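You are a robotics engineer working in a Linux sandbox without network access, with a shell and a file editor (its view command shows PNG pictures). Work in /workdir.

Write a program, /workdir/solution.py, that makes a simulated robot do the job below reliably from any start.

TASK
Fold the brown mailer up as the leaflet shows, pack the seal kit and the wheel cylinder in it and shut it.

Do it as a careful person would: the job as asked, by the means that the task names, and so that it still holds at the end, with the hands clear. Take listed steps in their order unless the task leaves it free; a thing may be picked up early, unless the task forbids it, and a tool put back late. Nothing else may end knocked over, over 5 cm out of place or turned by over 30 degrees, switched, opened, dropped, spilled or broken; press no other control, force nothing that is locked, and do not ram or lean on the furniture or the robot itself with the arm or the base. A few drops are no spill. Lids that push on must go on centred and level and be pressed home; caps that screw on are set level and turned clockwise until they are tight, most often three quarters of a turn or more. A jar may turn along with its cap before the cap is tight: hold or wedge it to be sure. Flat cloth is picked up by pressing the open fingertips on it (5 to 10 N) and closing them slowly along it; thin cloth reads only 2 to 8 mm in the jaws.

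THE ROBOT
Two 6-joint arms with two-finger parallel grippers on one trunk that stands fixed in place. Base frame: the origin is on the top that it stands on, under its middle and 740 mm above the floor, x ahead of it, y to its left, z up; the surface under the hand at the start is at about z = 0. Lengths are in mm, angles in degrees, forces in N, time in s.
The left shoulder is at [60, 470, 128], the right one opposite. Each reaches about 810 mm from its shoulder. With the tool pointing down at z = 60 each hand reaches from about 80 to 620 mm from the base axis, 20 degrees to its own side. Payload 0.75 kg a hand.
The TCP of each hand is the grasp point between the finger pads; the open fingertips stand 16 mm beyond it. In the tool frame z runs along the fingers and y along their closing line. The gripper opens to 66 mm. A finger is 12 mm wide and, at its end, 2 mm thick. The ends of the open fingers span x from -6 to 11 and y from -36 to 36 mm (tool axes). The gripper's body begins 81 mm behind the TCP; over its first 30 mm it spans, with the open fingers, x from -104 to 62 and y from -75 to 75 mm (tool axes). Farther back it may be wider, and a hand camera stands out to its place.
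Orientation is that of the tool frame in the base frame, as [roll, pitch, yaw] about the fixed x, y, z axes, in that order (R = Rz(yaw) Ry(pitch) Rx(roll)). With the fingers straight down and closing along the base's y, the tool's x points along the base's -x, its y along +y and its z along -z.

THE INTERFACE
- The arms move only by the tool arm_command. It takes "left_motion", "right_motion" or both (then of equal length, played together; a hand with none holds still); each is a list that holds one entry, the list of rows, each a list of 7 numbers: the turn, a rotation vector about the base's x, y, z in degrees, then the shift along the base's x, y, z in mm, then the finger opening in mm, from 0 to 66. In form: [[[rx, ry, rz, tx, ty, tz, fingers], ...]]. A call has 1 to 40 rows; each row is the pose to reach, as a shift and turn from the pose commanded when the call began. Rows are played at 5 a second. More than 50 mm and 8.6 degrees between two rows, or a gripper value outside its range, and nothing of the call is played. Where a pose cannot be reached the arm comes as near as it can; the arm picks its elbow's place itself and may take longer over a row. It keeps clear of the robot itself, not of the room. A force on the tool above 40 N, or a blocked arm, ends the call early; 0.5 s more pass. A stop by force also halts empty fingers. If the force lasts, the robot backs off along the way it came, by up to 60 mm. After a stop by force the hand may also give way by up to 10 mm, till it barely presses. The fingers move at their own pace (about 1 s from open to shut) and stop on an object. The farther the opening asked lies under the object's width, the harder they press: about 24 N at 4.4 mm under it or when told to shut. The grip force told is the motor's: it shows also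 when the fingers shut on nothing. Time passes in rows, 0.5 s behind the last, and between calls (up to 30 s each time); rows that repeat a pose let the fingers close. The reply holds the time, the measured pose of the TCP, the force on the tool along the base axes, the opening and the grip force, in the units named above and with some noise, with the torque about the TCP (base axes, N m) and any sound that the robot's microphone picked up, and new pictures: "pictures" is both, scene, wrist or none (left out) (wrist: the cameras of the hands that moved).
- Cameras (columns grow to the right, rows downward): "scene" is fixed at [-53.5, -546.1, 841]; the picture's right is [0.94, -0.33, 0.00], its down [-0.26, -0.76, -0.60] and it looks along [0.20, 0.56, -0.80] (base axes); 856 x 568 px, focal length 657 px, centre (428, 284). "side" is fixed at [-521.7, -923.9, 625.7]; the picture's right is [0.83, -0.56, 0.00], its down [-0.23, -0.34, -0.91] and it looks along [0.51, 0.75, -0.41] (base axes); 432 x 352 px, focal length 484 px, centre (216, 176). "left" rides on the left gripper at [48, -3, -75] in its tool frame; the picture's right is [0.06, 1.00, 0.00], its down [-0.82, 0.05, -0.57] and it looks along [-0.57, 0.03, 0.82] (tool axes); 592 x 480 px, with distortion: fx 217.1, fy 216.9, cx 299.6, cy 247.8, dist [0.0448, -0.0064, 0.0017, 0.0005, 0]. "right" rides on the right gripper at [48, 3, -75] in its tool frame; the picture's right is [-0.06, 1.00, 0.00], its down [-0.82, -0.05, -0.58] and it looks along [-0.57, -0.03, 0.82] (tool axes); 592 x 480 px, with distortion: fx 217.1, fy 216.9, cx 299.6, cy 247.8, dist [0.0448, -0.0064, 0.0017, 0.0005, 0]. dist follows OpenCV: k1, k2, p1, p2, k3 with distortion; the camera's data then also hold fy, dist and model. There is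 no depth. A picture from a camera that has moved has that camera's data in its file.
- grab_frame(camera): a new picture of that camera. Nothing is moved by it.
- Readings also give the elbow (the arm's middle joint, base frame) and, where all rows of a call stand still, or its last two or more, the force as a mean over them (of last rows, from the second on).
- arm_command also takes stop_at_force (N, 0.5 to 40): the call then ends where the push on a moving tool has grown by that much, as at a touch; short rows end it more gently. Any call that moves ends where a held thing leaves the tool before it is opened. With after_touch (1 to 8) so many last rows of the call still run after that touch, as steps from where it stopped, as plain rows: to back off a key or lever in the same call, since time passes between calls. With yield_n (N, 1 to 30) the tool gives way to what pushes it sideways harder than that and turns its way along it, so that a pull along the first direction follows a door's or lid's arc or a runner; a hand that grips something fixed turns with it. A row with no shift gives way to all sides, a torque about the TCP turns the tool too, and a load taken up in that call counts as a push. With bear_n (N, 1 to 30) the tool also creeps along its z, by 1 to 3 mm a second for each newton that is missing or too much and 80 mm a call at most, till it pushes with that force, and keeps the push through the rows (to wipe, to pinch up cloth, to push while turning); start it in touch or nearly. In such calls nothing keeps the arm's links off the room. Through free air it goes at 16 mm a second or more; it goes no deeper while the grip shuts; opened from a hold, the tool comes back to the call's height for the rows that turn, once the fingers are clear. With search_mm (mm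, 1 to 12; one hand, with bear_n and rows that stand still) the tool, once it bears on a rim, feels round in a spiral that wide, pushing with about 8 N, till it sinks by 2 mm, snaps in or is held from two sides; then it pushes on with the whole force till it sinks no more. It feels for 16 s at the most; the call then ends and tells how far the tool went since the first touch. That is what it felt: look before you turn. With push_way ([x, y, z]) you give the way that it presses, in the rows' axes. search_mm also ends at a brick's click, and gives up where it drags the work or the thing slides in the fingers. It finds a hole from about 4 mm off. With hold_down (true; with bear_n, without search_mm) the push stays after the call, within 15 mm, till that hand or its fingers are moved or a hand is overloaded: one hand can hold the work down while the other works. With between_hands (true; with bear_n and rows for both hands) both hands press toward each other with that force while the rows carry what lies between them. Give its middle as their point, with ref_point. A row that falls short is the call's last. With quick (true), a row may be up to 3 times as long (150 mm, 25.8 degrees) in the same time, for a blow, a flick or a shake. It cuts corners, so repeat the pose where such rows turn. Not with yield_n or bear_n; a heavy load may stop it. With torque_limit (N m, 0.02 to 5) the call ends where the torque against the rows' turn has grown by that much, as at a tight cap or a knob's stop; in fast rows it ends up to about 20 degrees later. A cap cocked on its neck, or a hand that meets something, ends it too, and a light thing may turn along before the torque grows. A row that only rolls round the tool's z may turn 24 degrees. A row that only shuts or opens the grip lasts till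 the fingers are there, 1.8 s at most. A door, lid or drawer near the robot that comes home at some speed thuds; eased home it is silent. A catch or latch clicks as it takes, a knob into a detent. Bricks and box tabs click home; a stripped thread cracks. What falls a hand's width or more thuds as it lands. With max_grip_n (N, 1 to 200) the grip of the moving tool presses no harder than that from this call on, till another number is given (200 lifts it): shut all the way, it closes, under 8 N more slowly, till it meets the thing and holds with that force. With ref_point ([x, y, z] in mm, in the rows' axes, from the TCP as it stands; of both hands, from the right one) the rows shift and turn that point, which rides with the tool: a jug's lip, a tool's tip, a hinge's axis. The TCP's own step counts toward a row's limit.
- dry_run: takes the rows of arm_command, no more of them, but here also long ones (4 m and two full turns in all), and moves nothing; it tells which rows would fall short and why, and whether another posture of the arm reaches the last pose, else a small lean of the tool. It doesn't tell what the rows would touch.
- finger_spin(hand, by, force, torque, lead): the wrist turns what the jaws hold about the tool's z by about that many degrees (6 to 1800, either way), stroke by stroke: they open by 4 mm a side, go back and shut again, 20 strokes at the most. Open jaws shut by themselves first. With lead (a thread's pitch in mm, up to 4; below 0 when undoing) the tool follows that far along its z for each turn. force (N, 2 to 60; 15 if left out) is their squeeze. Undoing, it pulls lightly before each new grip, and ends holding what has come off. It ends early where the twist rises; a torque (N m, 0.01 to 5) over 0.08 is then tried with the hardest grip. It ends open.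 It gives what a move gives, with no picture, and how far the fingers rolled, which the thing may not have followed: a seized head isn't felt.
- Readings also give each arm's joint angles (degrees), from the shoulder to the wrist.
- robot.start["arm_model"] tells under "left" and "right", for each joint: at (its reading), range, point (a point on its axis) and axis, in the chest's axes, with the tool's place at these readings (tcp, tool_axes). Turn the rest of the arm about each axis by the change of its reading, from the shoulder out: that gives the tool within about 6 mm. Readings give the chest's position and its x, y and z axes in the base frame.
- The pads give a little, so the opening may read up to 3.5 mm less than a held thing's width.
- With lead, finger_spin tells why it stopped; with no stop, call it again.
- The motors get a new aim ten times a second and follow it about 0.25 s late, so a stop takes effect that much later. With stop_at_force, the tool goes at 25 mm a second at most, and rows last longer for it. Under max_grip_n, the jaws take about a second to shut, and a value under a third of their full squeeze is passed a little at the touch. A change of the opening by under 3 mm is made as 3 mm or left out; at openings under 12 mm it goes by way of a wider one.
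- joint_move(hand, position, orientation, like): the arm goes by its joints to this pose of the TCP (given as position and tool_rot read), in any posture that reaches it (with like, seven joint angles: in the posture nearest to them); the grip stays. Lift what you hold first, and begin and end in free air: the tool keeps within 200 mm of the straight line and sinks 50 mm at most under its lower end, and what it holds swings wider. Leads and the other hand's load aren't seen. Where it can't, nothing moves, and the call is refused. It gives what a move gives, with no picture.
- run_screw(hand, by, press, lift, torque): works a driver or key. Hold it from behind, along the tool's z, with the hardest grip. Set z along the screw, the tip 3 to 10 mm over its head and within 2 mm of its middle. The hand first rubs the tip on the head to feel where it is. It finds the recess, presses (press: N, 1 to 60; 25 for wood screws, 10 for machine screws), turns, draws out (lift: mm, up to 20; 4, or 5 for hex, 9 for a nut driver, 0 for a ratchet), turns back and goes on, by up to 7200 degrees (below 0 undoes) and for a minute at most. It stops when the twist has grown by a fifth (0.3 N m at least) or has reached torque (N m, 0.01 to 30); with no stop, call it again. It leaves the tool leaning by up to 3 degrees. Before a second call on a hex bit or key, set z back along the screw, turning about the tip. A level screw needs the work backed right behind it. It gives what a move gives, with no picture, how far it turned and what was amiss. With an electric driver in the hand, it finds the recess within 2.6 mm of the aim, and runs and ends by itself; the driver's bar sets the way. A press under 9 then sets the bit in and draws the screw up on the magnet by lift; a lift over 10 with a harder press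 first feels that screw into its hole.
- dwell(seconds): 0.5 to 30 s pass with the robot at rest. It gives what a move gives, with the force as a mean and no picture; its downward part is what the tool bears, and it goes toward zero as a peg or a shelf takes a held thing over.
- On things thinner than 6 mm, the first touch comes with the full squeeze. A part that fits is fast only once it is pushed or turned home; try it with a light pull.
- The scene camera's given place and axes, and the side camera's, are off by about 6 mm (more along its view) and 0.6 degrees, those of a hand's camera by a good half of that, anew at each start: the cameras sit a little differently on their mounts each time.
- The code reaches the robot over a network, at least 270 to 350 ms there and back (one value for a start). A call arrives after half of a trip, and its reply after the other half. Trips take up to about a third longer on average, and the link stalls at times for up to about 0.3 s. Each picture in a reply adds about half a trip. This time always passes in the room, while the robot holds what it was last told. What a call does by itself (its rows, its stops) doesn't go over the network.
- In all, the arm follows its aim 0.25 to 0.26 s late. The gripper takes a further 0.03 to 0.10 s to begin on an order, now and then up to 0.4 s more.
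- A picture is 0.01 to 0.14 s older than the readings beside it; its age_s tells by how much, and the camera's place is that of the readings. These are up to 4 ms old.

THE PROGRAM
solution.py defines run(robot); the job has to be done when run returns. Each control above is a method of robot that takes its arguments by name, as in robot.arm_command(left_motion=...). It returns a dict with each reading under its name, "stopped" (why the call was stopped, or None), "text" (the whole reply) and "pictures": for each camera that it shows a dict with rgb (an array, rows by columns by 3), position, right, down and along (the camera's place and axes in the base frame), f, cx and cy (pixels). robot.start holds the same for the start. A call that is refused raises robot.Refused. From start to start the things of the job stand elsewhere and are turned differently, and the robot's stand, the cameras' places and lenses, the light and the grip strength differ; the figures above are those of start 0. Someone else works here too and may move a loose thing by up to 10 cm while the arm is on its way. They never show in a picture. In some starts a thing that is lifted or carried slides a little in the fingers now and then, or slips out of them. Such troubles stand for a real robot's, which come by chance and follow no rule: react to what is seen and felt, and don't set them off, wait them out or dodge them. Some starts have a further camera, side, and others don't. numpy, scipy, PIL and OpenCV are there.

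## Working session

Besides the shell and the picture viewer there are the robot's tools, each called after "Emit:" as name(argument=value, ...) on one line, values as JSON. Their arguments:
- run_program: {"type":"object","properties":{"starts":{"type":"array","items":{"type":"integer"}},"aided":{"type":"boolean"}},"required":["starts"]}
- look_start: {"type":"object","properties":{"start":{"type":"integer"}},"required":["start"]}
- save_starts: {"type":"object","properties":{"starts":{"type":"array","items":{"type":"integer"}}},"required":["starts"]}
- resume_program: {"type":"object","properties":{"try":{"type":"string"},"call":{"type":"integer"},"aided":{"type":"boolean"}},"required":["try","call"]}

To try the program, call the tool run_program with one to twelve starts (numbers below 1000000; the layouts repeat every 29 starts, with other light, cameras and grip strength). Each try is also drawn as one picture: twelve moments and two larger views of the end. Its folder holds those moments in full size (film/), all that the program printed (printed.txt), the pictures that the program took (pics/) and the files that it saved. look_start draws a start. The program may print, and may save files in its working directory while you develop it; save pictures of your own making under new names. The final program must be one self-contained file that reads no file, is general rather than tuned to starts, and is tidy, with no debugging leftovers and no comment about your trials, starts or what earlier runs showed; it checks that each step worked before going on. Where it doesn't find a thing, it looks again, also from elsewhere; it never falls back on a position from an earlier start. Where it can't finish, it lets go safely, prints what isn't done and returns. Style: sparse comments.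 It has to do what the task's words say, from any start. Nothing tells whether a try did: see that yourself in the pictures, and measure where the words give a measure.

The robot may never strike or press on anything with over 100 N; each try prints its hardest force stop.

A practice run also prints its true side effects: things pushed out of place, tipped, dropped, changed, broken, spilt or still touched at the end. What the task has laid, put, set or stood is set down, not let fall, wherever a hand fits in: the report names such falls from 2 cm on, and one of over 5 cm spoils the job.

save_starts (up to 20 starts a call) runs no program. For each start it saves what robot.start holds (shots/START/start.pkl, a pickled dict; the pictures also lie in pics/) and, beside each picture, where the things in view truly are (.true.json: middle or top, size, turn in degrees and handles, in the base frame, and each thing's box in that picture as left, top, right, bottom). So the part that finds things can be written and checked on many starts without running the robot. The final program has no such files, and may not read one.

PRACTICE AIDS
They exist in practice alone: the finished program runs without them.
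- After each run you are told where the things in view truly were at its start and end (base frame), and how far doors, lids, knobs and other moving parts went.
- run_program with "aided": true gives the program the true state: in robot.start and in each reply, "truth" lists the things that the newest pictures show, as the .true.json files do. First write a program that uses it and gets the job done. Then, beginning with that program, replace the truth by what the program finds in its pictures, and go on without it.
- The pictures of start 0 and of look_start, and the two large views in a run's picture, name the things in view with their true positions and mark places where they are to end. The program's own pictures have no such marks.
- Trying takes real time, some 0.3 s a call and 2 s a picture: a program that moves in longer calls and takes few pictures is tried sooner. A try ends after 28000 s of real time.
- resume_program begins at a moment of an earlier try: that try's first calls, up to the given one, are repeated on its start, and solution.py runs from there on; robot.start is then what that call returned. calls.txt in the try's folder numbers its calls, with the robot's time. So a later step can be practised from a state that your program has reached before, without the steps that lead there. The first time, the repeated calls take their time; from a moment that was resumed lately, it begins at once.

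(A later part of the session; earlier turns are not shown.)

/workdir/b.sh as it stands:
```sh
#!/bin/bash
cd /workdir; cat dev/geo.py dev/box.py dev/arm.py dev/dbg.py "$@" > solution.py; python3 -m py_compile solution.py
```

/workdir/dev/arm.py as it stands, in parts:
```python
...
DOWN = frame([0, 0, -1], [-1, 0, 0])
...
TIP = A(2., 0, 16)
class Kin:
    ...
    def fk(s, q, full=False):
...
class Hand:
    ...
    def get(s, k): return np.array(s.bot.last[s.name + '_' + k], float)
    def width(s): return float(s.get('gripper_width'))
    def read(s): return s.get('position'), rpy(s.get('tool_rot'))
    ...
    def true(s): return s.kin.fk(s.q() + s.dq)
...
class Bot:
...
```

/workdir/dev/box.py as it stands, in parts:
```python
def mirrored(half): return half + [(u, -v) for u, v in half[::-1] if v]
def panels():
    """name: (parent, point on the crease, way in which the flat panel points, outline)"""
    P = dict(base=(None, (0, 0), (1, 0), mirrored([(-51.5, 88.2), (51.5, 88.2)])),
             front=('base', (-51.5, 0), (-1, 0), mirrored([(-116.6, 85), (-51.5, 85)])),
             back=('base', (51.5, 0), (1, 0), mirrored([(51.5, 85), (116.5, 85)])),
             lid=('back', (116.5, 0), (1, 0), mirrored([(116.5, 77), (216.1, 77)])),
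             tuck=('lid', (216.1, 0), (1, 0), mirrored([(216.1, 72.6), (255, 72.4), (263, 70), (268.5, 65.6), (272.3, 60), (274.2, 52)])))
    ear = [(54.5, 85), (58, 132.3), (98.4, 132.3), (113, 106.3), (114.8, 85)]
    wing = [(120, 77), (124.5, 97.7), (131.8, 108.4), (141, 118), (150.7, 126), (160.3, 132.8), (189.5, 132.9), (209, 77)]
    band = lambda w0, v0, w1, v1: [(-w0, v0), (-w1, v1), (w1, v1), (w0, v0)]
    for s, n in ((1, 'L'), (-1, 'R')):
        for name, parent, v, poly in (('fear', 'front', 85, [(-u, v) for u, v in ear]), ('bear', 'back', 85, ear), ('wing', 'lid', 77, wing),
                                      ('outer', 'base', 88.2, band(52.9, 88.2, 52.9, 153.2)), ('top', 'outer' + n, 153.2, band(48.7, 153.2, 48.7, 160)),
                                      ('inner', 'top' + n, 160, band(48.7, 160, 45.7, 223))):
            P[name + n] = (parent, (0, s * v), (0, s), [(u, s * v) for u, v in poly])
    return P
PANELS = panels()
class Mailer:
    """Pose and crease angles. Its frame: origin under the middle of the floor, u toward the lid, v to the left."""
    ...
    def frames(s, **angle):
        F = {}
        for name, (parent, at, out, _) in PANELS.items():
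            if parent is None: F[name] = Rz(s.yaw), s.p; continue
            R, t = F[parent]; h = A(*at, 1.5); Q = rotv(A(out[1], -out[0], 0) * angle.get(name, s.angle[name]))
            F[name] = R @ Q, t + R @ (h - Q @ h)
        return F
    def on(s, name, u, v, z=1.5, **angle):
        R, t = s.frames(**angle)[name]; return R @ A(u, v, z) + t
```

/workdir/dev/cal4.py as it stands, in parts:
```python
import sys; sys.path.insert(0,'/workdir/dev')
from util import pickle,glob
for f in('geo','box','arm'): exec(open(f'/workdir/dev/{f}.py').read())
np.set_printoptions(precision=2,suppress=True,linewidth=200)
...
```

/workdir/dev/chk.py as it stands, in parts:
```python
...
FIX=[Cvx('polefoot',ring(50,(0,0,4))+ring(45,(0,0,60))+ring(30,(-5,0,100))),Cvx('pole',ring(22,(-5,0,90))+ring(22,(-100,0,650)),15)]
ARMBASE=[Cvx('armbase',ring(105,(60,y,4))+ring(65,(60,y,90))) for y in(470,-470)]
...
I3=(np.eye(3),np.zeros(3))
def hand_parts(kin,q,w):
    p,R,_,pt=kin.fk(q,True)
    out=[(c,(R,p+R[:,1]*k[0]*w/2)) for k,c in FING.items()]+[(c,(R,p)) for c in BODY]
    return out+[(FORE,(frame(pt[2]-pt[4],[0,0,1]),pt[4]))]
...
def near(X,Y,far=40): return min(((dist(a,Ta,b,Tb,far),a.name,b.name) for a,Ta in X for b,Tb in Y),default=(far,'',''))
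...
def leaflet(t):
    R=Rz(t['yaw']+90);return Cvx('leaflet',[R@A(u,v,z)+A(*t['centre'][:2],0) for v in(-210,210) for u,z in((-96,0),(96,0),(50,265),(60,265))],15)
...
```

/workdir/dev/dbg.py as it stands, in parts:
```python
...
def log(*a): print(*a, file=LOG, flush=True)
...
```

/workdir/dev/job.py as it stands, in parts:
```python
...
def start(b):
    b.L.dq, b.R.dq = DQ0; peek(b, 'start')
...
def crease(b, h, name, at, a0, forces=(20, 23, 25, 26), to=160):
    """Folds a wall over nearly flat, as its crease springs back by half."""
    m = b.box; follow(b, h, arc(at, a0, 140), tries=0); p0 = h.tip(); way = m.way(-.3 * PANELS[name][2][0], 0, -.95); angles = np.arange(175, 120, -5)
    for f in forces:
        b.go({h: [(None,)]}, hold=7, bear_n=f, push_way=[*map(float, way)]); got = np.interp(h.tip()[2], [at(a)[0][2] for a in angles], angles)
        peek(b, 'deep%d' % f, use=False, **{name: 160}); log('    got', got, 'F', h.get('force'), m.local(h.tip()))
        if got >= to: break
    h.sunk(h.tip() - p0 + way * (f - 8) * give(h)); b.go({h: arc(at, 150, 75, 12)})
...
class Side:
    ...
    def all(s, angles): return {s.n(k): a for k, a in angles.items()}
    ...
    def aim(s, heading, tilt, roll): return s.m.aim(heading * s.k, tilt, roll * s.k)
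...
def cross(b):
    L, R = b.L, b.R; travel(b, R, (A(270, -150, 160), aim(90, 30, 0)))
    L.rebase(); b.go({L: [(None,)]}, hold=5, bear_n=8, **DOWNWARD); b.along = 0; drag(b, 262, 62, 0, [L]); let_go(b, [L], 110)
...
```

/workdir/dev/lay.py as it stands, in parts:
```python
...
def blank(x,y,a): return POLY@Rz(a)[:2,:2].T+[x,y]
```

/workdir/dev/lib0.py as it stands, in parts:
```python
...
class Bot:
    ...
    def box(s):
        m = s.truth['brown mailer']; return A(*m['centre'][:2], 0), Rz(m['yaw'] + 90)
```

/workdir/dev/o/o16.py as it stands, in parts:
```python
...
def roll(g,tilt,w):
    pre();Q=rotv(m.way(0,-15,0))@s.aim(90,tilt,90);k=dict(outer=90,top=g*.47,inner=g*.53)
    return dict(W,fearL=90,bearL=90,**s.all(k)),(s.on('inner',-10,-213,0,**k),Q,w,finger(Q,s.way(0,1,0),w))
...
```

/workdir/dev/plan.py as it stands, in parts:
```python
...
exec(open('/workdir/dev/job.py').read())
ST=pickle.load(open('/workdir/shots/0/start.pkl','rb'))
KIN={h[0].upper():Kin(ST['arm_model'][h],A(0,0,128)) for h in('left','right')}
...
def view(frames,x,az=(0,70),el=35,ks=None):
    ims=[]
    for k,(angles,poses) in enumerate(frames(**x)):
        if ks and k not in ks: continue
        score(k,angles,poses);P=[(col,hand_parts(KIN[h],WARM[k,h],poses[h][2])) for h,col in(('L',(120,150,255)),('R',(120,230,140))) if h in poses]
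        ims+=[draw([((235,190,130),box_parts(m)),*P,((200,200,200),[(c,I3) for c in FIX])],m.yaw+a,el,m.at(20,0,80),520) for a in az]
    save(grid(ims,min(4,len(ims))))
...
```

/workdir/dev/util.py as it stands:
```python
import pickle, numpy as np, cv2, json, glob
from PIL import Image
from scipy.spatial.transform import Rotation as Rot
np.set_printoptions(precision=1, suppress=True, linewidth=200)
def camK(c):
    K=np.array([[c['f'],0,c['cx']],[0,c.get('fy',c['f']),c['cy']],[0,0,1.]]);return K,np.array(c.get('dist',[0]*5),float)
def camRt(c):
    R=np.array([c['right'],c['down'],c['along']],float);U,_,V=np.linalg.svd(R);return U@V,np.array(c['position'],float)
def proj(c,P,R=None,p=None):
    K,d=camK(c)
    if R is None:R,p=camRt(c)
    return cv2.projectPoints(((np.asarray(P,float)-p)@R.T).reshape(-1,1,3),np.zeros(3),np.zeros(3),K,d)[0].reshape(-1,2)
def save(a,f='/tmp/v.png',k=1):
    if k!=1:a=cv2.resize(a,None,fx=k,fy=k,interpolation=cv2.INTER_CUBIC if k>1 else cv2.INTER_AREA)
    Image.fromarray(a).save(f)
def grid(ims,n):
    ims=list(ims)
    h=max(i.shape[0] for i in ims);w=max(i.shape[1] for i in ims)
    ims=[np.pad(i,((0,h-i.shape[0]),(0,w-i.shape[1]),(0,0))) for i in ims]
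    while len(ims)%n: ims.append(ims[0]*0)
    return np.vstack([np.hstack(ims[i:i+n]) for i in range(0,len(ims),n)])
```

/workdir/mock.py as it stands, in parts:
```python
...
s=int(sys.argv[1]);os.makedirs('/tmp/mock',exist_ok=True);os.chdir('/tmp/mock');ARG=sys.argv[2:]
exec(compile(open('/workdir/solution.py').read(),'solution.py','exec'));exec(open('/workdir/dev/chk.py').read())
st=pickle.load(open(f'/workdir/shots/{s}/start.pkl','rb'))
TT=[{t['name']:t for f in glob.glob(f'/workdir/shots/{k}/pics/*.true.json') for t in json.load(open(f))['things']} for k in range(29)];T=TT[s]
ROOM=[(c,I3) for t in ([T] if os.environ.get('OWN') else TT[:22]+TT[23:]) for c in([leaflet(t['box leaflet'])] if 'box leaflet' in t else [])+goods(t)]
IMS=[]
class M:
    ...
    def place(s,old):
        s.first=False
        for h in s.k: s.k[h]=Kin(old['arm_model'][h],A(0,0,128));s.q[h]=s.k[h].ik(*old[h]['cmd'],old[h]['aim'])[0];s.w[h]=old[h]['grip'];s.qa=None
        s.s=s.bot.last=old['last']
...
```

```bash
cd /workdir; cat > dev/geo.py <<'E'
import itertools
import numpy as np, cv2
from scipy.spatial.transform import Rotation as Rot
A = lambda *v: np.array(v, float)
UP = A(0, 0, 1)
def unit(v):
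    v = np.asarray(v, float); return v / np.maximum(np.linalg.norm(v, axis=-1, keepdims=True), 1e-9)
def rpy(v): return Rot.from_euler('xyz', v, degrees=True).as_matrix()
def rotv(v): return cv2.Rodrigues(np.radians(np.asarray(v, float)))[0]
def logr(R): return Rot.from_matrix(R).as_rotvec(degrees=True)
def Rz(a): return rotv([0, 0, a])
def grid(*axes): return np.array(list(itertools.product(*axes)), float)
E
python3 - <<'E'
s=open('dev/box.py').read()
s=s.replace("mirrored([(-116.6, 85), (-51.5, 85)])","mirrored([(-106, 0), (-109, 7.4), (-116.6, 10.5), (-116.6, 85), (-51.5, 85)])")
open('dev/box.py','w').write(s)
E
cat > dev/see.py <<'E'
def survey():
    """Points along the panels' edges with their outward normals, a map of the flat blank, and which crease moves which panel."""
    rim, chart, moves = [], np.full((500, 500), -1, np.int16), np.eye(len(PANELS), dtype=bool)
    for k, (parent, _, _, shape) in enumerate(PANELS.values()):
        shape = np.array(shape, float); cv2.fillPoly(chart, [np.int32((shape + CHART) * 16)], k, shift=4)
        sense = np.sign(cv2.contourArea(np.float32(shape), True))
        for a, b in zip(shape, np.roll(shape, -1, 0)):
            length = np.linalg.norm(b - a); t = (b - a) / length; n = int(length / 6.5)
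            rim += [(k, *(a + t * length * (i + .5) / n), t[1] * sense, -t[0] * sense) for i in range(n)]
        if parent: moves[:, k] |= moves[:, list(PANELS).index(parent)]
    rim = np.array(rim); return rim[:, 0].astype(int), rim[:, 1:3], rim[:, 3:], chart, moves
CHART = A(170, 250)
RIM_PANEL, RIM_AT, RIM_OUT, PANEL_MAP, MOVES = survey()
CREASE_AT = np.array([(*p[1], 1.5) for p in PANELS.values()])
CREASE_WAY = np.array([(p[2][1], -p[2][0], 0) for p in PANELS.values()], float)
def twists(axes, points):
    """Shift and turn, per degree, of turns about axes through points."""
    return np.radians(np.c_[np.cross(points, axes), axes])
def free_twists(R, p): return np.r_[np.c_[R.T, np.zeros((3, 3))], twists(R.T, p)]
class Guess:
    """Unknowns, with what is expected of them."""
    def __init__(s, mean, doubt):
        s.mean = np.array(mean, float); s.x = s.mean.copy(); s.doubt = np.zeros_like(s.x) + doubt; s.left = s.doubt.copy()
def layout(place, bends):
    """The frames of all panels."""
    m = Mailer(); m.p, m.yaw, m.angle = A(*place[:2], 0), place[2], dict(zip(PANELS, bends))
    return [np.array(k) for k in zip(*m.frames().values())]
class View:
    """A picture without distortion. rig holds the errors of joints and mount, own what is left of them in this picture."""
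    def __init__(s, c, rig, hand, hidden, slack):
        U, _, V = np.linalg.svd(np.array([c['right'], c['down'], c['along']], float).T); R, p = U @ V, np.array(c['position'], float)
        s.K = np.array([[c['f'], 0, c['cx']], [0, c.get('fy', c['f']), c['cy']], [0, 0, 1.]]); s.rgb = np.asarray(c['rgb'])
        if 'dist' in c: s.rgb = cv2.undistort(s.rgb, s.K, np.array(c['dist'], float))
        s.rig, s.hand, s.hidden, s.own = rig, hand, hidden, Guess(np.zeros(6), np.repeat(slack, 3))
        if hand: s.q = hand.q(); p0, R0 = hand.kin.fk(s.q); R, p = R0.T @ R, (p - p0) @ R0
        s.mount = R, p; s.update()
        light = cv2.GaussianBlur(np.log(s.rgb.astype(np.float32) + 10), (0, 0), .6); s.mask = np.zeros(light.shape[:2], np.uint8)
        for hull in hidden: s.cover(hull)
        s.img = np.dstack([light.mean(2), 2.5 * (light[..., 0] - light[..., 2]), np.full_like(light[..., 0], .5)]); s.img[s.mask > 0] = np.nan
    def update(s):
        R, p = s.mount; R, p = rotv(s.rig.x[9:]) @ R, p + s.rig.x[6:9]; Rt, pivot, joints = np.eye(3), A(200, 100, 0), np.zeros((6, 6))
        if s.hand:
            pt, Rt, J, at = s.hand.kin.fk(s.q + s.rig.x[:6], True); R, p, pivot, joints = Rt @ R, pt + Rt @ p, pt + Rt @ TIP, twists(J[3:].T, at)
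        Q = rotv(s.own.x[3:]); s.R, s.p = Q @ R, Q @ (p - pivot) + pivot + s.own.x[:3]
        s.twists = np.r_[joints, free_twists(Rt, s.p), free_twists(np.eye(3), pivot)]; s.M = s.R @ s.K.T
    def pixel(s, P):
        Q = (P - s.p) @ s.M; return np.where(Q[..., 2:] > 8, Q[..., :2] / np.maximum(Q[..., 2:], 8), -99)
    def rays(s, q): return np.concatenate([q, np.ones_like(q[..., :1])], -1) @ np.linalg.inv(s.M)
    def at(s, q): return cv2.remap(s.img, np.float32(q), None, cv2.INTER_LINEAR, borderValue=(np.nan,) * 3)
    def cover(s, hull):
        Q = (hull - s.p) @ s.M; a, b = Q[Q[:, 2] > 8][:, None], Q[Q[:, 2] <= 8][None]
        Q = np.r_[a[:, 0], (a + (b - a) * (a[..., 2:] - 8) / (a[..., 2:] - b[..., 2:])).reshape(-1, 3)]
        if len(Q): cv2.fillConvexPoly(s.mask, cv2.convexHull(np.int32(Q[:, :2] / Q[:, 2:])), 1)
    def cast(s, F, rays):
        """The panel that each ray meets first (or -1), and how far along."""
        eye = np.einsum('kji,kj->ki', F[0], s.p - F[1]); D = rays @ F[0]
        far = ((3 * (eye[:, 2] > 1.5) - eye[:, 2])[:, None] / (D[..., 2] + 1e-9))
        u, v = (np.clip(eye[:, i, None] + far * D[..., i] + CHART[i] + .5, 0, 499).astype(int) for i in (0, 1))
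        far = np.where((PANEL_MAP[v, u] == np.arange(len(eye))[:, None]) & (far > 0), far, np.inf); first = far.min(0)
        return np.where(first < np.inf, far.argmin(0), -1), first
    def edges(s, F, panels=None):
        """The edges that face the camera: panel, place, way across the line of sight, and whether anything but card lies behind."""
        side = ((s.p - F[1]) * F[0][:, :, 2]).sum(1) > 1.5; i = slice(None) if panels is None else panels[RIM_PANEL]; k = RIM_PANEL[i]; R = F[0][k]
        P = np.einsum('nij,nj->ni', R, np.c_[RIM_AT[i], 3 * side[k]]) + F[1][k]; out = np.einsum('nij,nj->ni', R[:, :, :2], RIM_OUT[i]); ray = P - s.p
        across = unit(np.cross(ray, np.cross(out, R[:, :, 2]))); slant = (across * out).sum(1); across *= np.sign(slant)[:, None]
        hit, far = (x.reshape(2, -1) for x in s.cast(F, np.r_[ray - 2.5 * out, ray + 5 * across]))
        flush = (hit[1] >= 0) & (np.abs((F[0][hit[1], :, 2] * R[:, :, 2]).sum(1)) > .9) & (side[hit[1]] == side[k])
        keep = (hit[0] == k) & (np.abs(slant) > .15) & ~flush & ((far[1] - 1) * np.linalg.norm(ray, axis=1) > -9)
        return k[keep], P[keep], across[keep], hit[1][keep] < 0
    def learn(s, F=None):
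        """Rates each pixel as card by its colour, from where card is expected, or else as brighter and browner than the table."""
        q = grid(range(2, s.img.shape[1], 6), range(2, s.img.shape[0], 6)); c = s.at(q[None])[0]; rays = s.rays(q); seen = np.isfinite(c[:, 0])
        spot = s.p - rays * (s.p[2] / np.minimum(rays[:, 2:], -1e-3)); near = seen & (np.linalg.norm(spot[:, :2] - (230, 50), axis=1) < (700 if s.hand else 430)) & (spot[:, 0] > -40)
        img = np.nan_to_num(s.img[..., :2])
        if near.sum() < 50: return
        if F is None:
            tone = np.percentile(c[near, 1], 60); wood = near & (c[:, 1] > tone - .4); d = img - np.percentile(c[wood, :2], 40, axis=0)
            s.img[..., 2] = np.clip(d[..., 0] * 1.6 + d[..., 1] * 1., 0, 1) * (d[..., 1] > -.4); return
        card = seen & (s.cast(F, rays)[0] >= 0); cell = np.clip((img - (2.3, -1)) * (16, 14), 0, 63).astype(np.uint8); cells = cell[np.int32(q[:, 1]), np.int32(q[:, 0])].astype(int) @ (64, 1)
        count = lambda pick: cv2.GaussianBlur(np.float32(np.bincount(cells[pick], minlength=4096).reshape(64, 64)), (0, 0), 1.)
        yes, no = count(card), count(near & ~card); s.img[..., 2] = ((yes + .01) / (yes + no + .03))[cell[..., 0], cell[..., 1]]
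def edginess(inner, outer, open_):
    """How well two colours fit an edge of card, from 0 to 1."""
    step = np.minimum(np.hypot(inner[..., 0] - outer[..., 0], inner[..., 1] - outer[..., 1]) / .3, 1)
    return step * inner[..., 2] * np.where(open_, 1 - outer[..., 2], .5)
def place_search(views, place, bends, reach, step, about):
    """Tries shifts and turns all round a place. Returns the best."""
    n = np.ceil(np.divide(reach, step)); H = grid(*(np.arange(-k, k + 1) * d for k, d in zip(n[[0, 0, 1]], A(*step)[[0, 0, 1]]))); F = layout(place, bends); score = 0
    turns, which = np.unique(H[:, 2], return_inverse=True); Q = np.array([Rz(a) for a in turns]); shift = (H * (1, 1, 0) + about)[:, None]
    for v in views:
        _, P, across, open_ = (x[::2] for x in v.edges(F)); gap = np.maximum(.7 * step[0], 1.5 * np.linalg.norm(P - v.p, axis=1, keepdims=True) / v.K[0, 0])
        if not len(P): continue
        inner, outer = (v.at(v.pixel(((P + k * gap * across - about) @ Q.transpose(0, 2, 1))[which] + shift)) for k in (-1, 1))
        score = score + np.nansum(edginess(inner, outer, open_) - .12, 1)
    h = H[np.argmax(score - 2 * ((H / A(*reach)[[0, 0, 1]]) ** 2).sum(1))]
    return A(*(Rz(h[2]) @ (A(*place[:2], 0) - about) + about + h * (1, 1, 0))[:2], place[2] + h[2])
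def bend_search(views, place, bends, j):
    """Tries the angles of one crease."""
    def score(a):
        bends.x[j] = a; F = layout(place, bends.x); total = -((a - bends.mean[j]) / bends.doubt[j]) ** 2 / 2
        for v in views:
            _, P, across, open_ = v.edges(F, MOVES[j])
            if len(P): total += np.nansum(edginess(*v.at(v.pixel(P + 3.5 * A(-1, 1)[:, None, None] * across)), open_) - .12)
        return total
    n = int(bends.doubt[j] * .8); bends.x[j] = max(bends.mean[j] + np.arange(-n, n + 1) * 3.5, key=score)
def match(v, F, reach):
    """Looks for each edge within reach (mm) of where it should be. Keeps in the view: panel, point, normal, offset along it, weight."""
    k, P, across, open_ = v.edges(F); q = v.pixel(P); seen = np.isfinite(v.at(q[None])[0, :, 0]) if len(P) else np.zeros(0, bool)
    k, P, across, open_, q = (x[seen] for x in (k, P, across, open_, q)); v.found = None
    if len(P) < 3: return
    tangent = v.pixel(P + unit(np.cross(across, P - v.p))) - q; n = unit(tangent[:, ::-1] * (1, -1)); scale = ((v.pixel(P + across) - q) * n).sum(1); n *= np.sign(scale)[:, None]
    scale = np.clip(np.abs(scale), .7, 2); tap = .5 * np.maximum(scale, 1); t = np.arange(-2 * reach - 8, 2 * reach + 9.)
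    line = q[:, None] + (n * tap[:, None])[:, None] * t[:, None]; c = sum(v.at(line + d * unit(tangent)[:, None] * scale[:, None, None]) for d in (-2, 0, 2)) / 3
    slope = np.hypot(*(c[:, 2:, :2] - c[:, :-2, :2]).transpose(2, 0, 1) * A(1, .5)[:, None, None]); slope = (slope[:, 5:-7] + 2 * slope[:, 6:-6] + slope[:, 7:-5]) / 4
    wide = (c[:, :-4] + c[:, 2:-2] + c[:, 4:]) / 3; fit = edginess(wide[:, :-12], wide[:, 12:], open_[:, None])
    peak = (slope[:, 1:-1] >= slope[:, :-2]) & (slope[:, 1:-1] > slope[:, 2:]); off = t[8:-8] * tap[:, None]
    rate = np.nan_to_num(fit * peak * np.sqrt(np.minimum(slope[:, 1:-1] / .25, 1))); best = (rate * np.exp(-.6 * (off / scale[:, None] / reach) ** 2)).argmax(1); i = np.arange(len(P))
    a, b, c = (slope[i, best + d] for d in range(3)); off = off[i, best] + np.nan_to_num(tap * .5 * (a - c) / np.minimum(a - 2 * b + c, -1e-6))
    v.found = dict(k=k, at=np.einsum('nji,nj->ni', F[0][k], P - F[1][k]), n=n, goal=(q * n).sum(1) + off, w=np.clip(rate[i, best] / .3 - .15, 0, 1), scale=scale,
                   clear=np.isfinite(fit[:, fit.shape[1] // 2]), open=open_)
def solve(views, bends, tol, rounds=3):
    """Robust least squares for all unknowns that the views hang on. tol is the misfit, in mm, from which a point counts less."""
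    views = [v for v in views if v.found]; blocks = list(dict.fromkeys([bends] + [g for v in views for g in (v.place, v.rig, v.own)]))
    ends = np.cumsum([len(g.x) for g in blocks]); cols = {g: np.arange(e - len(g.x), e) for g, e in zip(blocks, ends)}
    for _ in range(rounds):
        H = np.diag(np.concatenate([g.doubt ** -2. for g in blocks])); rhs = H @ np.concatenate([g.mean - g.x for g in blocks]); frames = {}
        for v in views:
            F = frames[v.place] = frames.get(v.place) or layout(v.place.x, bends.x); f = v.found; k = f['k']
            P = np.einsum('nij,nj->ni', F[0][k], f['at']) + F[1][k]; q = v.pixel(P); along = (q * f['n']).sum(1)
            g = (f['n'] @ v.M[:, :2].T - along[:, None] * v.M[:, 2]) / np.maximum((P - v.p) @ v.M[:, 2:], 8) / f['scale'][:, None]; g = np.c_[g, np.cross(P, g)]
            creases = twists(np.einsum('kij,kj->ki', F[0], CREASE_WAY), np.einsum('kij,kj->ki', F[0], CREASE_AT) + F[1])
            J = np.c_[g @ creases.T * MOVES[:, k].T, g @ free_twists(np.eye(3), F[1][0])[[0, 1, 5]].T, -g @ v.twists.T]
            f['miss'] = miss = (f['goal'] - along) / f['scale']; w = f['w'] / (1 + (miss / tol) ** 2) ** 2 / tol ** 2
            c = np.concatenate([cols[x] for x in (bends, v.place, v.rig, v.own)]); H[np.ix_(c, c)] += J.T @ (J * w[:, None]); rhs[c] += J.T @ (w * miss)
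        C = np.linalg.inv(H); d = C @ rhs
        for g in blocks: g.x = g.x + d[cols[g]]; g.left = np.sqrt(np.diag(C))[cols[g]]
        for v in views: v.update()
    return C, cols
def refine(views, bends, reaches):
    for reach in reaches:
        for v in views: match(v, layout(v.place.x, bends.x), reach)
        solve(views, bends, max(reach / 2.5, .9))
def support(views, panels=None):
    """How many of the edge points in view were found where they belong, and how many were in view."""
    good = seen = 0
    for f in (v.found for v in views if v.found):
        pick = f['clear'] & (True if panels is None else panels[f['k']]); hit = (f['w'] > .25) & (np.abs(f['miss']) < 1.6)
        good += int((pick & hit).sum()); seen += int((pick & (hit | f['open'])).sum())
    return good, seen
FINGER = np.array([(x, y, z) for z, xs, ys in ((17.5, (-7, 11), (-1.5, 4)), (-36, (-24, 24), (1, 29)), (-53, (-30, 30), (2, 35)), (-75, (-30, 30), (2, 35))) for x in xs for y in ys], float)
def rod(a, b, r): return np.vstack([p + r * grid(*[(-1, 1)] * 3) for p in (a, b)])
def bulk(h, own):
    """Convex shapes round a hand and its arm, less its own camera's blind spots."""
    p, R, _, at = h.kin.fk(h.q() + h.dq, True); parts = [(FINGER + (0, h.width() / 2, 0)) * (1, k, 1) for k in (-1, 1)]
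    if not own:
        parts = [rod(x.mean(0), x.mean(0), 0)[:0].tolist() + (x + 3 * np.sign(x - x.mean(0))).tolist() for x in parts]
        parts += [grid((-38, 30), (-80, 80), (-110, -70)), grid((25, 66), (-14, 14), (-100, -68)), grid((-120, 38), (-36, 36), (-155, -90)), grid((-38, 38), (-38, 38), (-235, -105))]
    return [np.array(x) @ R.T + p for x in parts] + ([] if own else [rod(at[4], at[2], 36), rod(at[2], at[1], 36), rod(at[1], at[0] * (1, 1, 0), 55)])
POLE = [rod(A(0, 0, 40), A(0, 0, 50), 42), rod(A(-5, 0, 90), A(-100, 0, 650), 20)]
E
cat > dev/vt.py <<'E'
"""vision test helpers"""
import sys,os,time; sys.path.insert(0,'/workdir/dev')
import util; from util import pickle,glob,json
for f in('geo','box','arm','see'): exec(compile(open(f'/workdir/dev/{f}.py').read(),f,'exec'))
np.set_printoptions(precision=1,suppress=True,linewidth=200)
class Rb:
    def __init__(s,start): s.start=start
def mkview(b,name,c,rigs,slack):
    h={'left':b.L,'right':b.R}.get(name)
    for k in (b.L,b.R): k.dq=rigs[k.name].x[:6]
    return View(c,rigs[name],h,POLE+[x for k in(b.L,b.R) for x in bulk(k,k is h)],slack)
def newrigs(): return dict(left=Guess(np.zeros(12),[3]*9+[.4]*3),right=Guess(np.zeros(12),[3]*9+[.4]*3),scene=Guess(np.zeros(12),[1e-3]*6+[8]*3+[.6]*3))
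def draw(v,bends,W=440,card=False,text=''):
    F=layout(v.place.x,bends.x);im=v.rgb.copy()
    if card: im=np.uint8(np.nan_to_num(v.img[...,2:])*255).repeat(3,2)
    im[v.mask>0]=im[v.mask>0]*.6+(0,0,70);M=np.array([[W/592,0,0],[0,W/592,0]])
    if not v.hand:
        c=F[1][0]+(0,0,40)+F[0][0][:,0]*40;q=v.pixel(c);s=W/2/(260*v.K[0,0]/np.linalg.norm(c-v.p));M=np.array([[s,0,W/2-q[0]*s],[0,s,W*.405-q[1]*s]])
    im=cv2.warpAffine(im,M,(W,int(W*.81)),flags=cv2.INTER_AREA);f=getattr(v,'found',None)
    if f:
        P=np.einsum('nij,nj->ni',F[0][f['k']],f['at'])+F[1][f['k']]
        for q,w,m,c in zip(v.pixel(P),f['w'],f.get('miss',f['w']*0),f['clear']): cv2.circle(im,tuple(np.int32((M@A(*q,1))*16)),20,(0,230,0) if w>.25 and abs(m)<1.6 else (255,0,0) if c else (0,200,255),-1,cv2.LINE_AA,4)
    cv2.putText(im,text,(3,14),0,.5,(255,255,0),1);return im
E
cat > dev/t1.py <<'E'
exec(open('/workdir/dev/vt.py').read());ims=[]
for s in range(29):
    st=pickle.load(open(f'shots/{s}/start.pkl','rb'));T={t['name']:t for f in glob.glob(f'shots/{s}/pics/*.true.json') for t in json.load(open(f))['things']}['brown mailer']
    b=Bot(Rb(st));rigs=newrigs();t0=time.time();v=mkview(b,'scene',st['pictures']['scene'],rigs,(.1,.01));bends=Guess(np.zeros(17),1e-3);v.learn()
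    x=A(150,150,0);x=place_search([v],x,bends.x,(200,180),(25,10),A(*x[:2],0)+(60,0,0));x0=x
    x=place_search([v],x,bends.x,(24,10),(6,2.5),A(*x[:2],0));v.learn(layout(x,bends.x));v.place=Guess(x,(50,50,20));t1=time.time()
    refine([v],bends,(10,6,3));print(s,x0,v.place.x-(*T['centre'][:2],T['yaw']+90),support([v]),'%.2f %.2f'%(t1-t0,time.time()-t1));ims.append(draw(v,bends,300))
util.save(util.grid(ims,6))
E
python3 dev/t1.py
```

```text
0 [175.9 164.6  10. ] [13.  -1.  -0.7] (217, 220) 0.45 0.02
1 [ 64.  186.4  40. ] [-7.6  3.7  0.5] (169, 171) 0.32 0.02
2 [ 78.6 170.5 -20. ] [ 1.2 -9.5  0.2] (150, 152) 0.31 0.02
3 [128.6 195.5 -20. ] [-3.9  3.7  0. ] (158, 180) 0.31 0.02
4 [ 75.9 189.6  10. ] [ 4.  10.5  0.4] (167, 169) 0.30 0.02
5 [158. 120.  30.] [-0.7 -5.4 -0.2] (182, 185) 0.29 0.01
6 [ 50.9 214.6  10. ] [-7.6  4.7 -0.2] (189, 194) 0.26 0.01
7 [103.6 195.5 -20. ] [-7.1 -7.2  0.3] (149, 160) 0.23 0.01
8 [108. 205. -30.] [ 9.5 10.8 -0. ] (121, 121) 0.24 0.01
9 [150.9 260.4 -10. ] [-4.1 -0.7 -0.1] (154, 161) 0.23 0.02
10 [183. 130. -30.] [ 8.8 -5.6  0.1] (171, 172) 0.25 0.02
11 [ 58. 170.  30.] [ 0.8 -3.8  0.1] (148, 149) 0.25 0.01
12 [ 78.6 179.5  20. ] [ -8.6 -12.    0. ] (154, 160) 0.25 0.02
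13 [100.9 135.4 -10. ] [-8.2  8.3  0.6] (171, 188) 0.28 0.02
14 [ 75.9 185.4 -10. ] [-1.4 -1.3 -0.7] (101, 108) 0.28 0.01
15 [178.6 170.5 -20. ] [3.3 4.2 0.3] (206, 214) 0.26 0.02
16 [ 83. 205. -30.] [-3.5 -8.4 -0.7] (144, 164) 0.24 0.01
17 [125.9 135.4 -10. ] [-5.  -1.6 -0. ] (188, 192) 0.33 0.02
18 [175. 125.   0.] [-7.5  1.5  0.6] (190, 193) 0.34 0.02
19 [ 83. 195.  30.] [ 1.4 -6.6  0.8] (170, 179) 0.34 0.02
20 [150.9 160.4 -10. ] [ 2.9 -4.6  0.7] (230, 231) 0.33 0.02
21 [150. 175.   0.] [-2.   4.1  0.1] (191, 199) 0.26 0.02
22 [ 78.6 179.5  20. ] [-2.2  2.3 -0.1] (213, 222) 0.24 0.02
23 [158. 130. -30.] [-5.1 -4.1  0.6] (167, 169) 0.23 0.01
24 [150.9 110.4 -10. ] [-5.7 -8.1 -0.5] (167, 168) 0.23 0.01
25 [ 58. 180. -30.] [ 6.2 -4.5  0.1] (210, 212) 0.23 0.01
26 [108. 195.  30.] [ 7.8 -5.5 -0.6] (153, 155) 0.25 0.01
27 [ 89.  213.6 -40. ] [-1.5  4.7  0.2] (218, 218) 0.25 0.02
28 [125. 175.   0.] [4.  1.2 0.2] (170, 176) 0.29 0.01
```

```bash
cd /workdir; cat >> dev/see.py <<'E'
def find_flat(v, guess, reach):
    """Fits the flat blank to one picture, whose camera may be some degrees off. Tells whether it fits."""
    flat = Guess(np.zeros(len(PANELS)), 1e-3); rig, slack = v.rig, v.own.doubt; v.rig = Guess(rig.x, 1e-3); v.own.doubt = np.repeat((8., 3.), 3); x = guess; v.learn()
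    for span, step in ([(reach, (25, 10))] if reach[0] > 50 else []) + [((40, 12), (8, 3))]: x = place_search([v], x, flat.x, span, step, A(*x[:2], 0) + Rz(x[2]) @ A(50, 0, 0))
    v.place = Guess(x, (20, 20, 6)); refine([v], flat, (14, 9)); v.learn(layout(v.place.x, flat.x)); refine([v], flat, (6, 4, 3))
    good, seen = support([v]); v.rig, v.own.doubt = rig, slack
    return good > max(45, .7 * seen)
def calibrate(views, place):
    """Finds the errors of joints and camera mounts from pictures that were each fitted to the flat blank."""
    flat = Guess(np.zeros(len(PANELS)), 1e-3)
    for v in views: v.place = place; v.found['w'] = v.found['w'] * (np.abs(v.found['miss']) < 2); v.own.x = np.zeros(6); v.update()
    for tol in (30, 8, 3, 1): solve(views, flat, tol, 2)
    return flat
E
cat > dev/t2.py <<'E'
exec(open('/workdir/dev/vt.py').read());ims=[]
for run in ('004_start0','004_start18','004_start21'):
    s=int(run[9:]);st=pickle.load(open(f'shots/{s}/start.pkl','rb'));T={t['name']:t for f in glob.glob(f'shots/{s}/pics/*.true.json') for t in json.load(open(f))['things']}['brown mailer']
    b=Bot(Rb(st));rigs=newrigs();v=mkview(b,'scene',st['pictures']['scene'],rigs,(.1,.01));print(find_flat(v,A(150,150,0),(200,180)));place=Guess(v.place.x,(50,50,20));V=[v];flat=calibrate(V,place)
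    for i in range(16):
        for h in('left','right'):
            r,b.last=pickle.load(open(f'runs/{run}/{h}{i:02d}.pkl','rb'));c=r['pictures'][h] if 'pictures' in r else r
            t0=time.time();v=mkview(b,h,c,rigs,(.3,.1));t1=time.time();ok=find_flat(v,place.x,(40,12));t2=time.time()
            if ok: V.append(v);calibrate(V,place)
            if not ok or i<1: print(i,h,ok,support([v]),'%.2f %.2f %.2f'%(t1-t0,t2-t1,time.time()-t2));ims.append(draw(v,flat,300,text=f'{s} {h} {i} {ok}'))
    refine(V,flat,(3,3));print(place.x-(*T['centre'][:2],T['yaw']+90),place.left,support(V))
    for k in('left','right'): print(rigs[k].x,rigs[k].left)
    print('own',np.sqrt(np.mean([v.own.x**2 for v in V],0)*100))
util.save(util.grid(ims[:24],6))
E
python3 dev/t2.py
```

```text
True
0 left True (88, 90) 0.02 0.09 0.01
0 right True (83, 85) 0.02 0.09 0.02
[ 0.3  0.7 -0.6] [0.7 0.4 0.1] (3085, 3175)
[ 1.2  0.5 -0.4 -2.5 -0.9 -1.8  1.  -1.6 -1.1 -0.5 -0.   0.1] [0.1 0.2 0.2 0.1 0.1 0.4 0.3 0.5 0.5 0.1 0.1 0.4]
[-0.3  0.1  0.3 -0.1  0.2 -3.7 -0.8  0.1 -1.4  0.3  0.  -0.1] [0.1 0.1 0.1 0.1 0.1 0.4 0.3 0.5 0.7 0.1 0.1 0.4]
own [0.7 0.7 1.2 0.4 0.3 0.2]
True
0 left True (103, 105) 0.02 0.08 0.01
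0 right True (88, 94) 0.02 0.09 0.02
7 left False (44, 92) 0.02 0.09 0.00
[ 1.7 -1.2  0.6] [0.8 0.4 0.1] (2843, 2915)
[-1.4 -0.4  0.6  2.9  0.3 -1.1 -0.8  1.2  1.4  0.1  0.   0. ] [0.1 0.2 0.2 0.1 0.1 0.4 0.4 0.5 0.5 0.1 0.1 0.4]
[-0.   0.1 -0.   0.5 -0.5  0.1  0.7 -1.7  5.9  0.4  0.1  0. ] [0.1 0.1 0.2 0.1 0.1 0.4 0.3 0.5 0.8 0.1 0.1 0.4]
own [0.7 0.6 0.8 0.2 0.2 0.2]
True
0 left True (93, 98) 0.02 0.09 0.01
0 right True (96, 102) 0.02 0.09 0.02
[ 1.3  0.1 -0.2] [0.7 0.4 0.1] (3387, 3527)
[ 1.   0.  -0.  -1.3 -1.3  2.3  4.8  2.   0.4  0.2 -0.1 -0.1] [0.1 0.1 0.2 0.1 0.1 0.4 0.4 0.5 0.5 0.1 0.1 0.4]
[ 0.8  0.7 -1.  -2.9  0.8  2.8  3.1  1.1 -6.9 -0.2  0.1  0. ] [0.1 0.1 0.1 0.  0.1 0.4 0.3 0.5 0.7 0.1 0.1 0.4]
own [1.  1.5 1.4 0.5 0.3 0.3]
```

View /tmp/v.png

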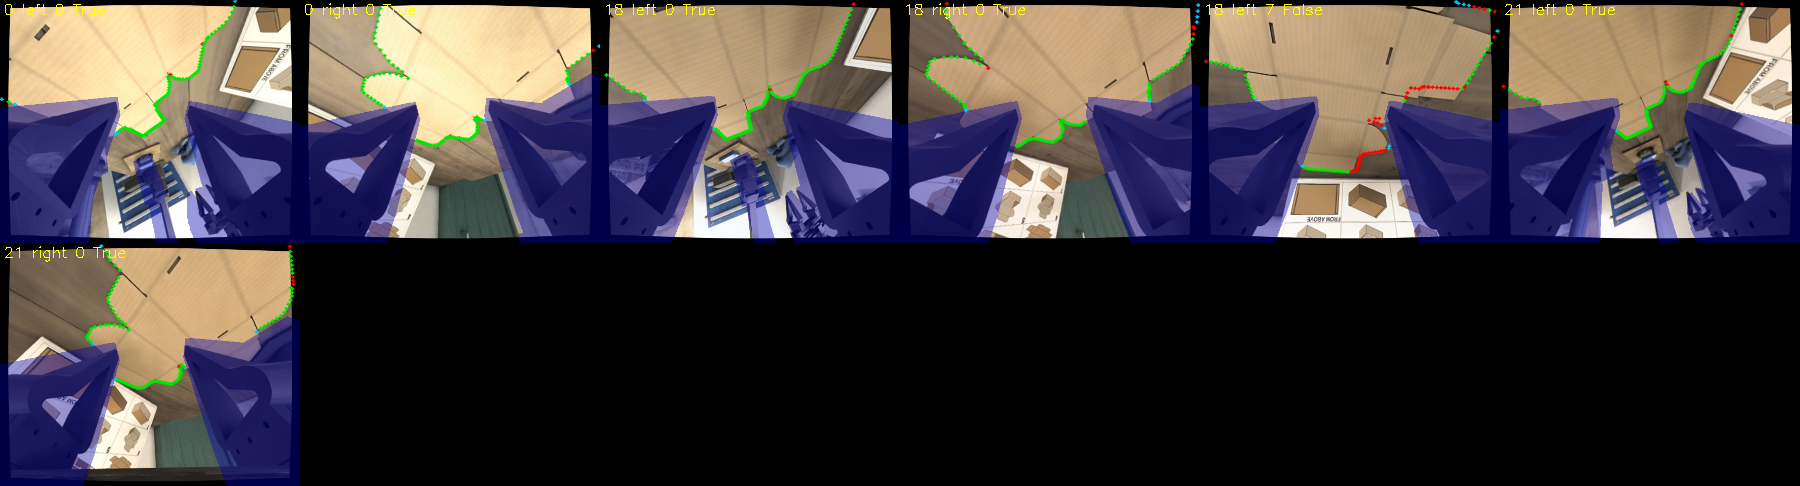

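```bash
cd /workdir; python3 - <<'E'
s=open('dev/see.py').read()
s=s.replace("""        if 'dist' in c: s.rgb = cv2.undistort(s.rgb, s.K, np.array(c['dist'], float))
""","""        s.mask = np.zeros(s.rgb.shape[:2], np.uint8)
        if 'dist' in c:
            flat = cv2.undistort(np.dstack([s.rgb, s.mask + 255]), s.K, np.array(c['dist'], float)); s.rgb, s.mask = flat[..., :3].copy(), cv2.dilate(np.uint8(flat[..., 3] < 255), None)
""").replace("; s.mask = np.zeros(light.shape[:2], np.uint8)\n","\n")
open('dev/see.py','w').write(s)
E
cat > dev/o/tour.py <<'E'
exec(open('/workdir/dev/vt.py').read());exec(open('/workdir/dev/chk.py').read())
rng=np.random.default_rng(int(sys.argv[2]));name=sys.argv[1]
st=pickle.load(open('shots/0/start.pkl','rb'));b=Bot(Rb(st));h=b.L if name=='left' else b.R;rigs=newrigs()
TT=[{t['name']:t for f in glob.glob(f'/workdir/shots/{k}/pics/*.true.json') for t in json.load(open(f))['things']} for k in range(29)]
ROOM=[(leaflet(t['box leaflet']),I3) for t in TT if 'box leaflet' in t]+[(c,I3) for c in FIX+ARMBASE]
v=View(st['pictures'][name],rigs[name],h,bulk(h,True),(.4,.12));flat=Guess(np.zeros(17),1e-3)
PL=[A(*TT[k]['brown mailer']['centre'][:2],TT[k]['brown mailer']['yaw']+90) for k in(0,9,18,25,1,27)];FS=[layout(p,flat.x) for p in PL]
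def info(q):
    v.q=q;v.update();out=[];n=[]
    for F in FS:
        k,P,ac,op=v.edges(F);px=v.pixel(P);ok=np.isfinite(v.at(px[None])[0,:,0]);P,ac=P[ok],ac[ok];n.append(ok.sum())
        g=np.c_[ac,np.cross(P,ac)];J=np.c_[g@free_twists(np.eye(3),F[1][0])[[0,1,5]].T,-g@v.twists.T];w=1/(1.2*np.maximum(1,np.linalg.norm(P-v.p,axis=1)/300))**2
        H=J.T@(J*w[:,None]);H[15:,15:]+=np.diag(v.own.doubt**-2.);out.append(H[:15,:15]-H[:15,15:]@np.linalg.solve(H[15:,15:],H[15:,:15]))
    return np.array(out),min(n)
def ok(q):
    X=hand_parts(h.kin,q,66);V=np.vstack([c.V@T[0].T+T[1] for c,T in X[:-1]])
    return (V[:,1].min()>135 if name=='left' else V[:,1].max()<85) and V[:,2].min()>75 and abs(q[4])>22 and np.all(q>h.kin.range[:,0]+14) and np.all(q<h.kin.range[:,1]-14) and near(X,ROOM,32)[0]>=32
C=[]
while len(C)<260:
    x=np.round(rng.uniform(*((A(90,170,90,-180,0,-180),A(330,340,220,180,55,180)) if name=='left' else (A(110,-110,90,30,0,-180),A(330,60,220,170,55,180))))/5)*5;R=aim(*x[3:]);q=h.kin.solve(x[:3]-R@TIP,R)
    if q is None: continue
    H,n=info(q)
    if n>=65 and ok(q): C.append((x,q,H))
W={'left':[((260,20,3),(143,10,90)),((150,130,3),(53,10,-90)),((330,330,60),(233,48,180)),((200,120,60),(-20,40,-160)),((220,170,3),(-108,30,198)),((250,140,20),(-85,53,0)),((260,150,60),(-90,10,-90)),((300,60,200),(-90,25,0))],
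   'right':[((260,80,3),(140,45,0)),((240,60,20),(85,53,0)),((240,80,60),(90,10,90)),((290,50,30),(36,43,150)),((150,-230,20),(0,13,180)),((260,60,20),(136,12,162))]}[name]
G=[]
for p,a in W:
    R=aim(*a);v.q=h.kin.solve(A(*p)-R@TIP,R)
    if v.q is None: print('no',p,a);continue
    v.update();E=np.c_[np.eye(3),np.cross(A(*p),np.eye(3))*-1];tw=v.twists[:12]@np.c_[np.eye(3),np.cross(A(*p),np.eye(3))].T
    G.append(np.c_[np.zeros((3,3)),tw[:6].T,np.zeros((3,6))]*.7);G.append(np.c_[np.zeros((3,9)),tw[6:].T])
G=np.array(G);P0=np.diag(np.r_[5,5,.5,rigs[name].doubt]**-2.);q0=h.kin.solve(A(330,250 if name=='left' else -100,220),DOWN)
def cost(S,full=False):
    Cv=np.linalg.inv(P0+sum(C[i][2] for i in S));e=np.einsum('gij,ljk,gik->gi',G,Cv,G)/len(Cv);Q=[q0]+[C[i][1] for i in S]
    t=sum(max(np.linalg.norm(logr(h.kin.fk(a)[1]@h.kin.fk(c)[1].T)),abs(a-c)[3:].max())/7/5 for a,c in zip(Q,Q[1:]))
    return (np.sqrt(e).round(2).tolist(),t) if full else np.sqrt(e.sum(1).mean())+.008*t
for n in(5,7):
    S=list(rng.integers(len(C),size=n))
    for it in range(4):
        for k in range(n):
            S[k]=min(range(len(C)),key=lambda i:cost(S[:k]+[i]+S[k+1:]))
            for j in range(n):
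                T=S[:];T.insert(j,T.pop(k))
                if cost(T)<cost(S): S=T
    print(name,n,'%.2f'%cost(S),cost(S,True));print([tuple(int(k) for k in C[i][0]) for i in S]);print(np.array([C[i][1] for i in S]).round())
E
(timeout 500 python3 dev/o/tour.py left 1 > /tmp/tl.txt 2>&1 &) ; timeout 500 python3 dev/o/tour.py right 1; sleep 20; cat /tmp/tl.txt
```

```text
right 5 1.73 ([[2.24, 0.87, 0.41], [0.4, 0.4, 0.42], [2.16, 0.93, 0.38], [0.31, 0.5, 0.39], [2.24, 0.82, 0.4], [0.32, 0.32, 0.54], [2.12, 1.05, 0.38], [0.38, 0.36, 0.47], [0.98, 0.7, 0.18], [0.32, 0.3, 0.55], [2.15, 0.89, 0.4], [0.3, 0.33, 0.55]], np.float64(8.565332798805308))
[(295, 10, 190, 70, 5, -65), (155, -95, 110, 160, 45, -110), (215, -95, 160, 75, 45, -10), (315, 45, 185, 125, 40, 25), (215, -35, 110, 40, 35, 155)]
[[  64.   36.   40.    1.   99.   59.]
 [  54.   15.  102.   43.   81.  -11.]
 [  63.  -15.  128.   21.   24.  -18.]
 [  50.   35.   52.   39.   82. -102.]
 [  81.    6.  110.  -35.   41.  -92.]]
right 7 1.69 ([[2.23, 0.85, 0.35], [0.33, 0.35, 0.39], [2.16, 0.89, 0.32], [0.26, 0.44, 0.35], [2.23, 0.79, 0.34], [0.26, 0.28, 0.49], [2.11, 1.02, 0.32], [0.34, 0.33, 0.4], [0.98, 0.62, 0.16], [0.27, 0.25, 0.5], [2.15, 0.87, 0.34], [0.26, 0.27, 0.5]], np.float64(8.146178289010031))
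[(295, 10, 190, 70, 5, -65), (135, -50, 100, 115, 15, -85), (215, -95, 160, 75, 45, -10), (290, -80, 190, 135, 50, -20), (315, 45, 185, 125, 40, 25), (215, -35, 110, 40, 35, 155), (215, -35, 110, 40, 35, 155)]
[[  64.   36.   40.    1.   99.   59.]
 [  75.    9.  102.   11.   58.   40.]
 [  63.  -15.  128.   21.   24.  -18.]
 [  38.   18.   85.   50.   87.  -84.]
 [  50.   35.   52.   39.   82. -102.]
 [  81.    6.  110.  -35.   41.  -92.]
 [  81.    6.  110.  -35.   41.  -92.]]
left 5 1.70 ([[2.46, 1.11, 0.47], [0.32, 0.35, 0.43], [1.86, 0.56, 0.31], [0.36, 0.33, 0.42], [0.82, 1.48, 0.25], [0.36, 0.37, 0.39], [1.92, 0.81, 0.3], [0.37, 0.35, 0.4], [1.65, 0.92, 0.27], [0.35, 0.36, 0.41], [1.82, 1.08, 0.31], [0.34, 0.41, 0.37], [1.76, 1.12, 0.31], [0.34, 0.35, 0.42], [2.25, 1.34, 0.39], [0.34, 0.37, 0.41]], np.float64(10.266856532443276))
[(285, 280, 210, 35, 0, -35), (195, 215, 135, 180, 55, -150), (235, 190, 140, -80, 55, 135), (105, 270, 150, -60, 55, -140), (245, 290, 130, -135, 35, -10)]
[[  40.  -12.  103.    0.   88.   40.]
 [  39.   16.  103.   33.  107.   65.]
 [  36.  -25.  148.   74.   37.   35.]
 [ 134.  -60.  161.  -57.   71.  -50.]
 [  19.   -9.  123.   31.   83. -135.]]
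left 7 1.66 ([[2.46, 1.11, 0.38], [0.29, 0.31, 0.37], [1.86, 0.56, 0.25], [0.32, 0.3, 0.34], [0.81, 1.48, 0.2], [0.34, 0.3, 0.33], [1.92, 0.81, 0.25], [0.31, 0.33, 0.32], [1.64, 0.91, 0.22], [0.33, 0.3, 0.34], [1.81, 1.08, 0.25], [0.32, 0.34, 0.31], [1.75, 1.12, 0.25], [0.29, 0.33, 0.34], [2.24, 1.33, 0.32], [0.31, 0.31, 0.34]], np.float64(9.239673277466183))
[(110, 330, 160, -125, 30, 150), (235, 190, 140, -80, 55, 135), (140, 255, 105, 5, 45, 180), (140, 255, 105, 5, 45, 180), (330, 250, 195, -5, 45, -145), (290, 240, 160, -170, 40, 15), (290, 240, 160, -170, 40, 15)]
[[  24.  -46.  142.   29.   90.   47.]
 [  36.  -25.  148.   74.   37.   35.]
 [ 108.  -12.  138.  -42.   79.  -49.]
 [ 108.  -12.  138.  -42.   79.  -49.]
 [  61.  -21.  127.  -46.   55.  -68.]
 [  30.   14.   91.   25.  106. -125.]
 [  30.   14.   91.   25.  106. -125.]]
```

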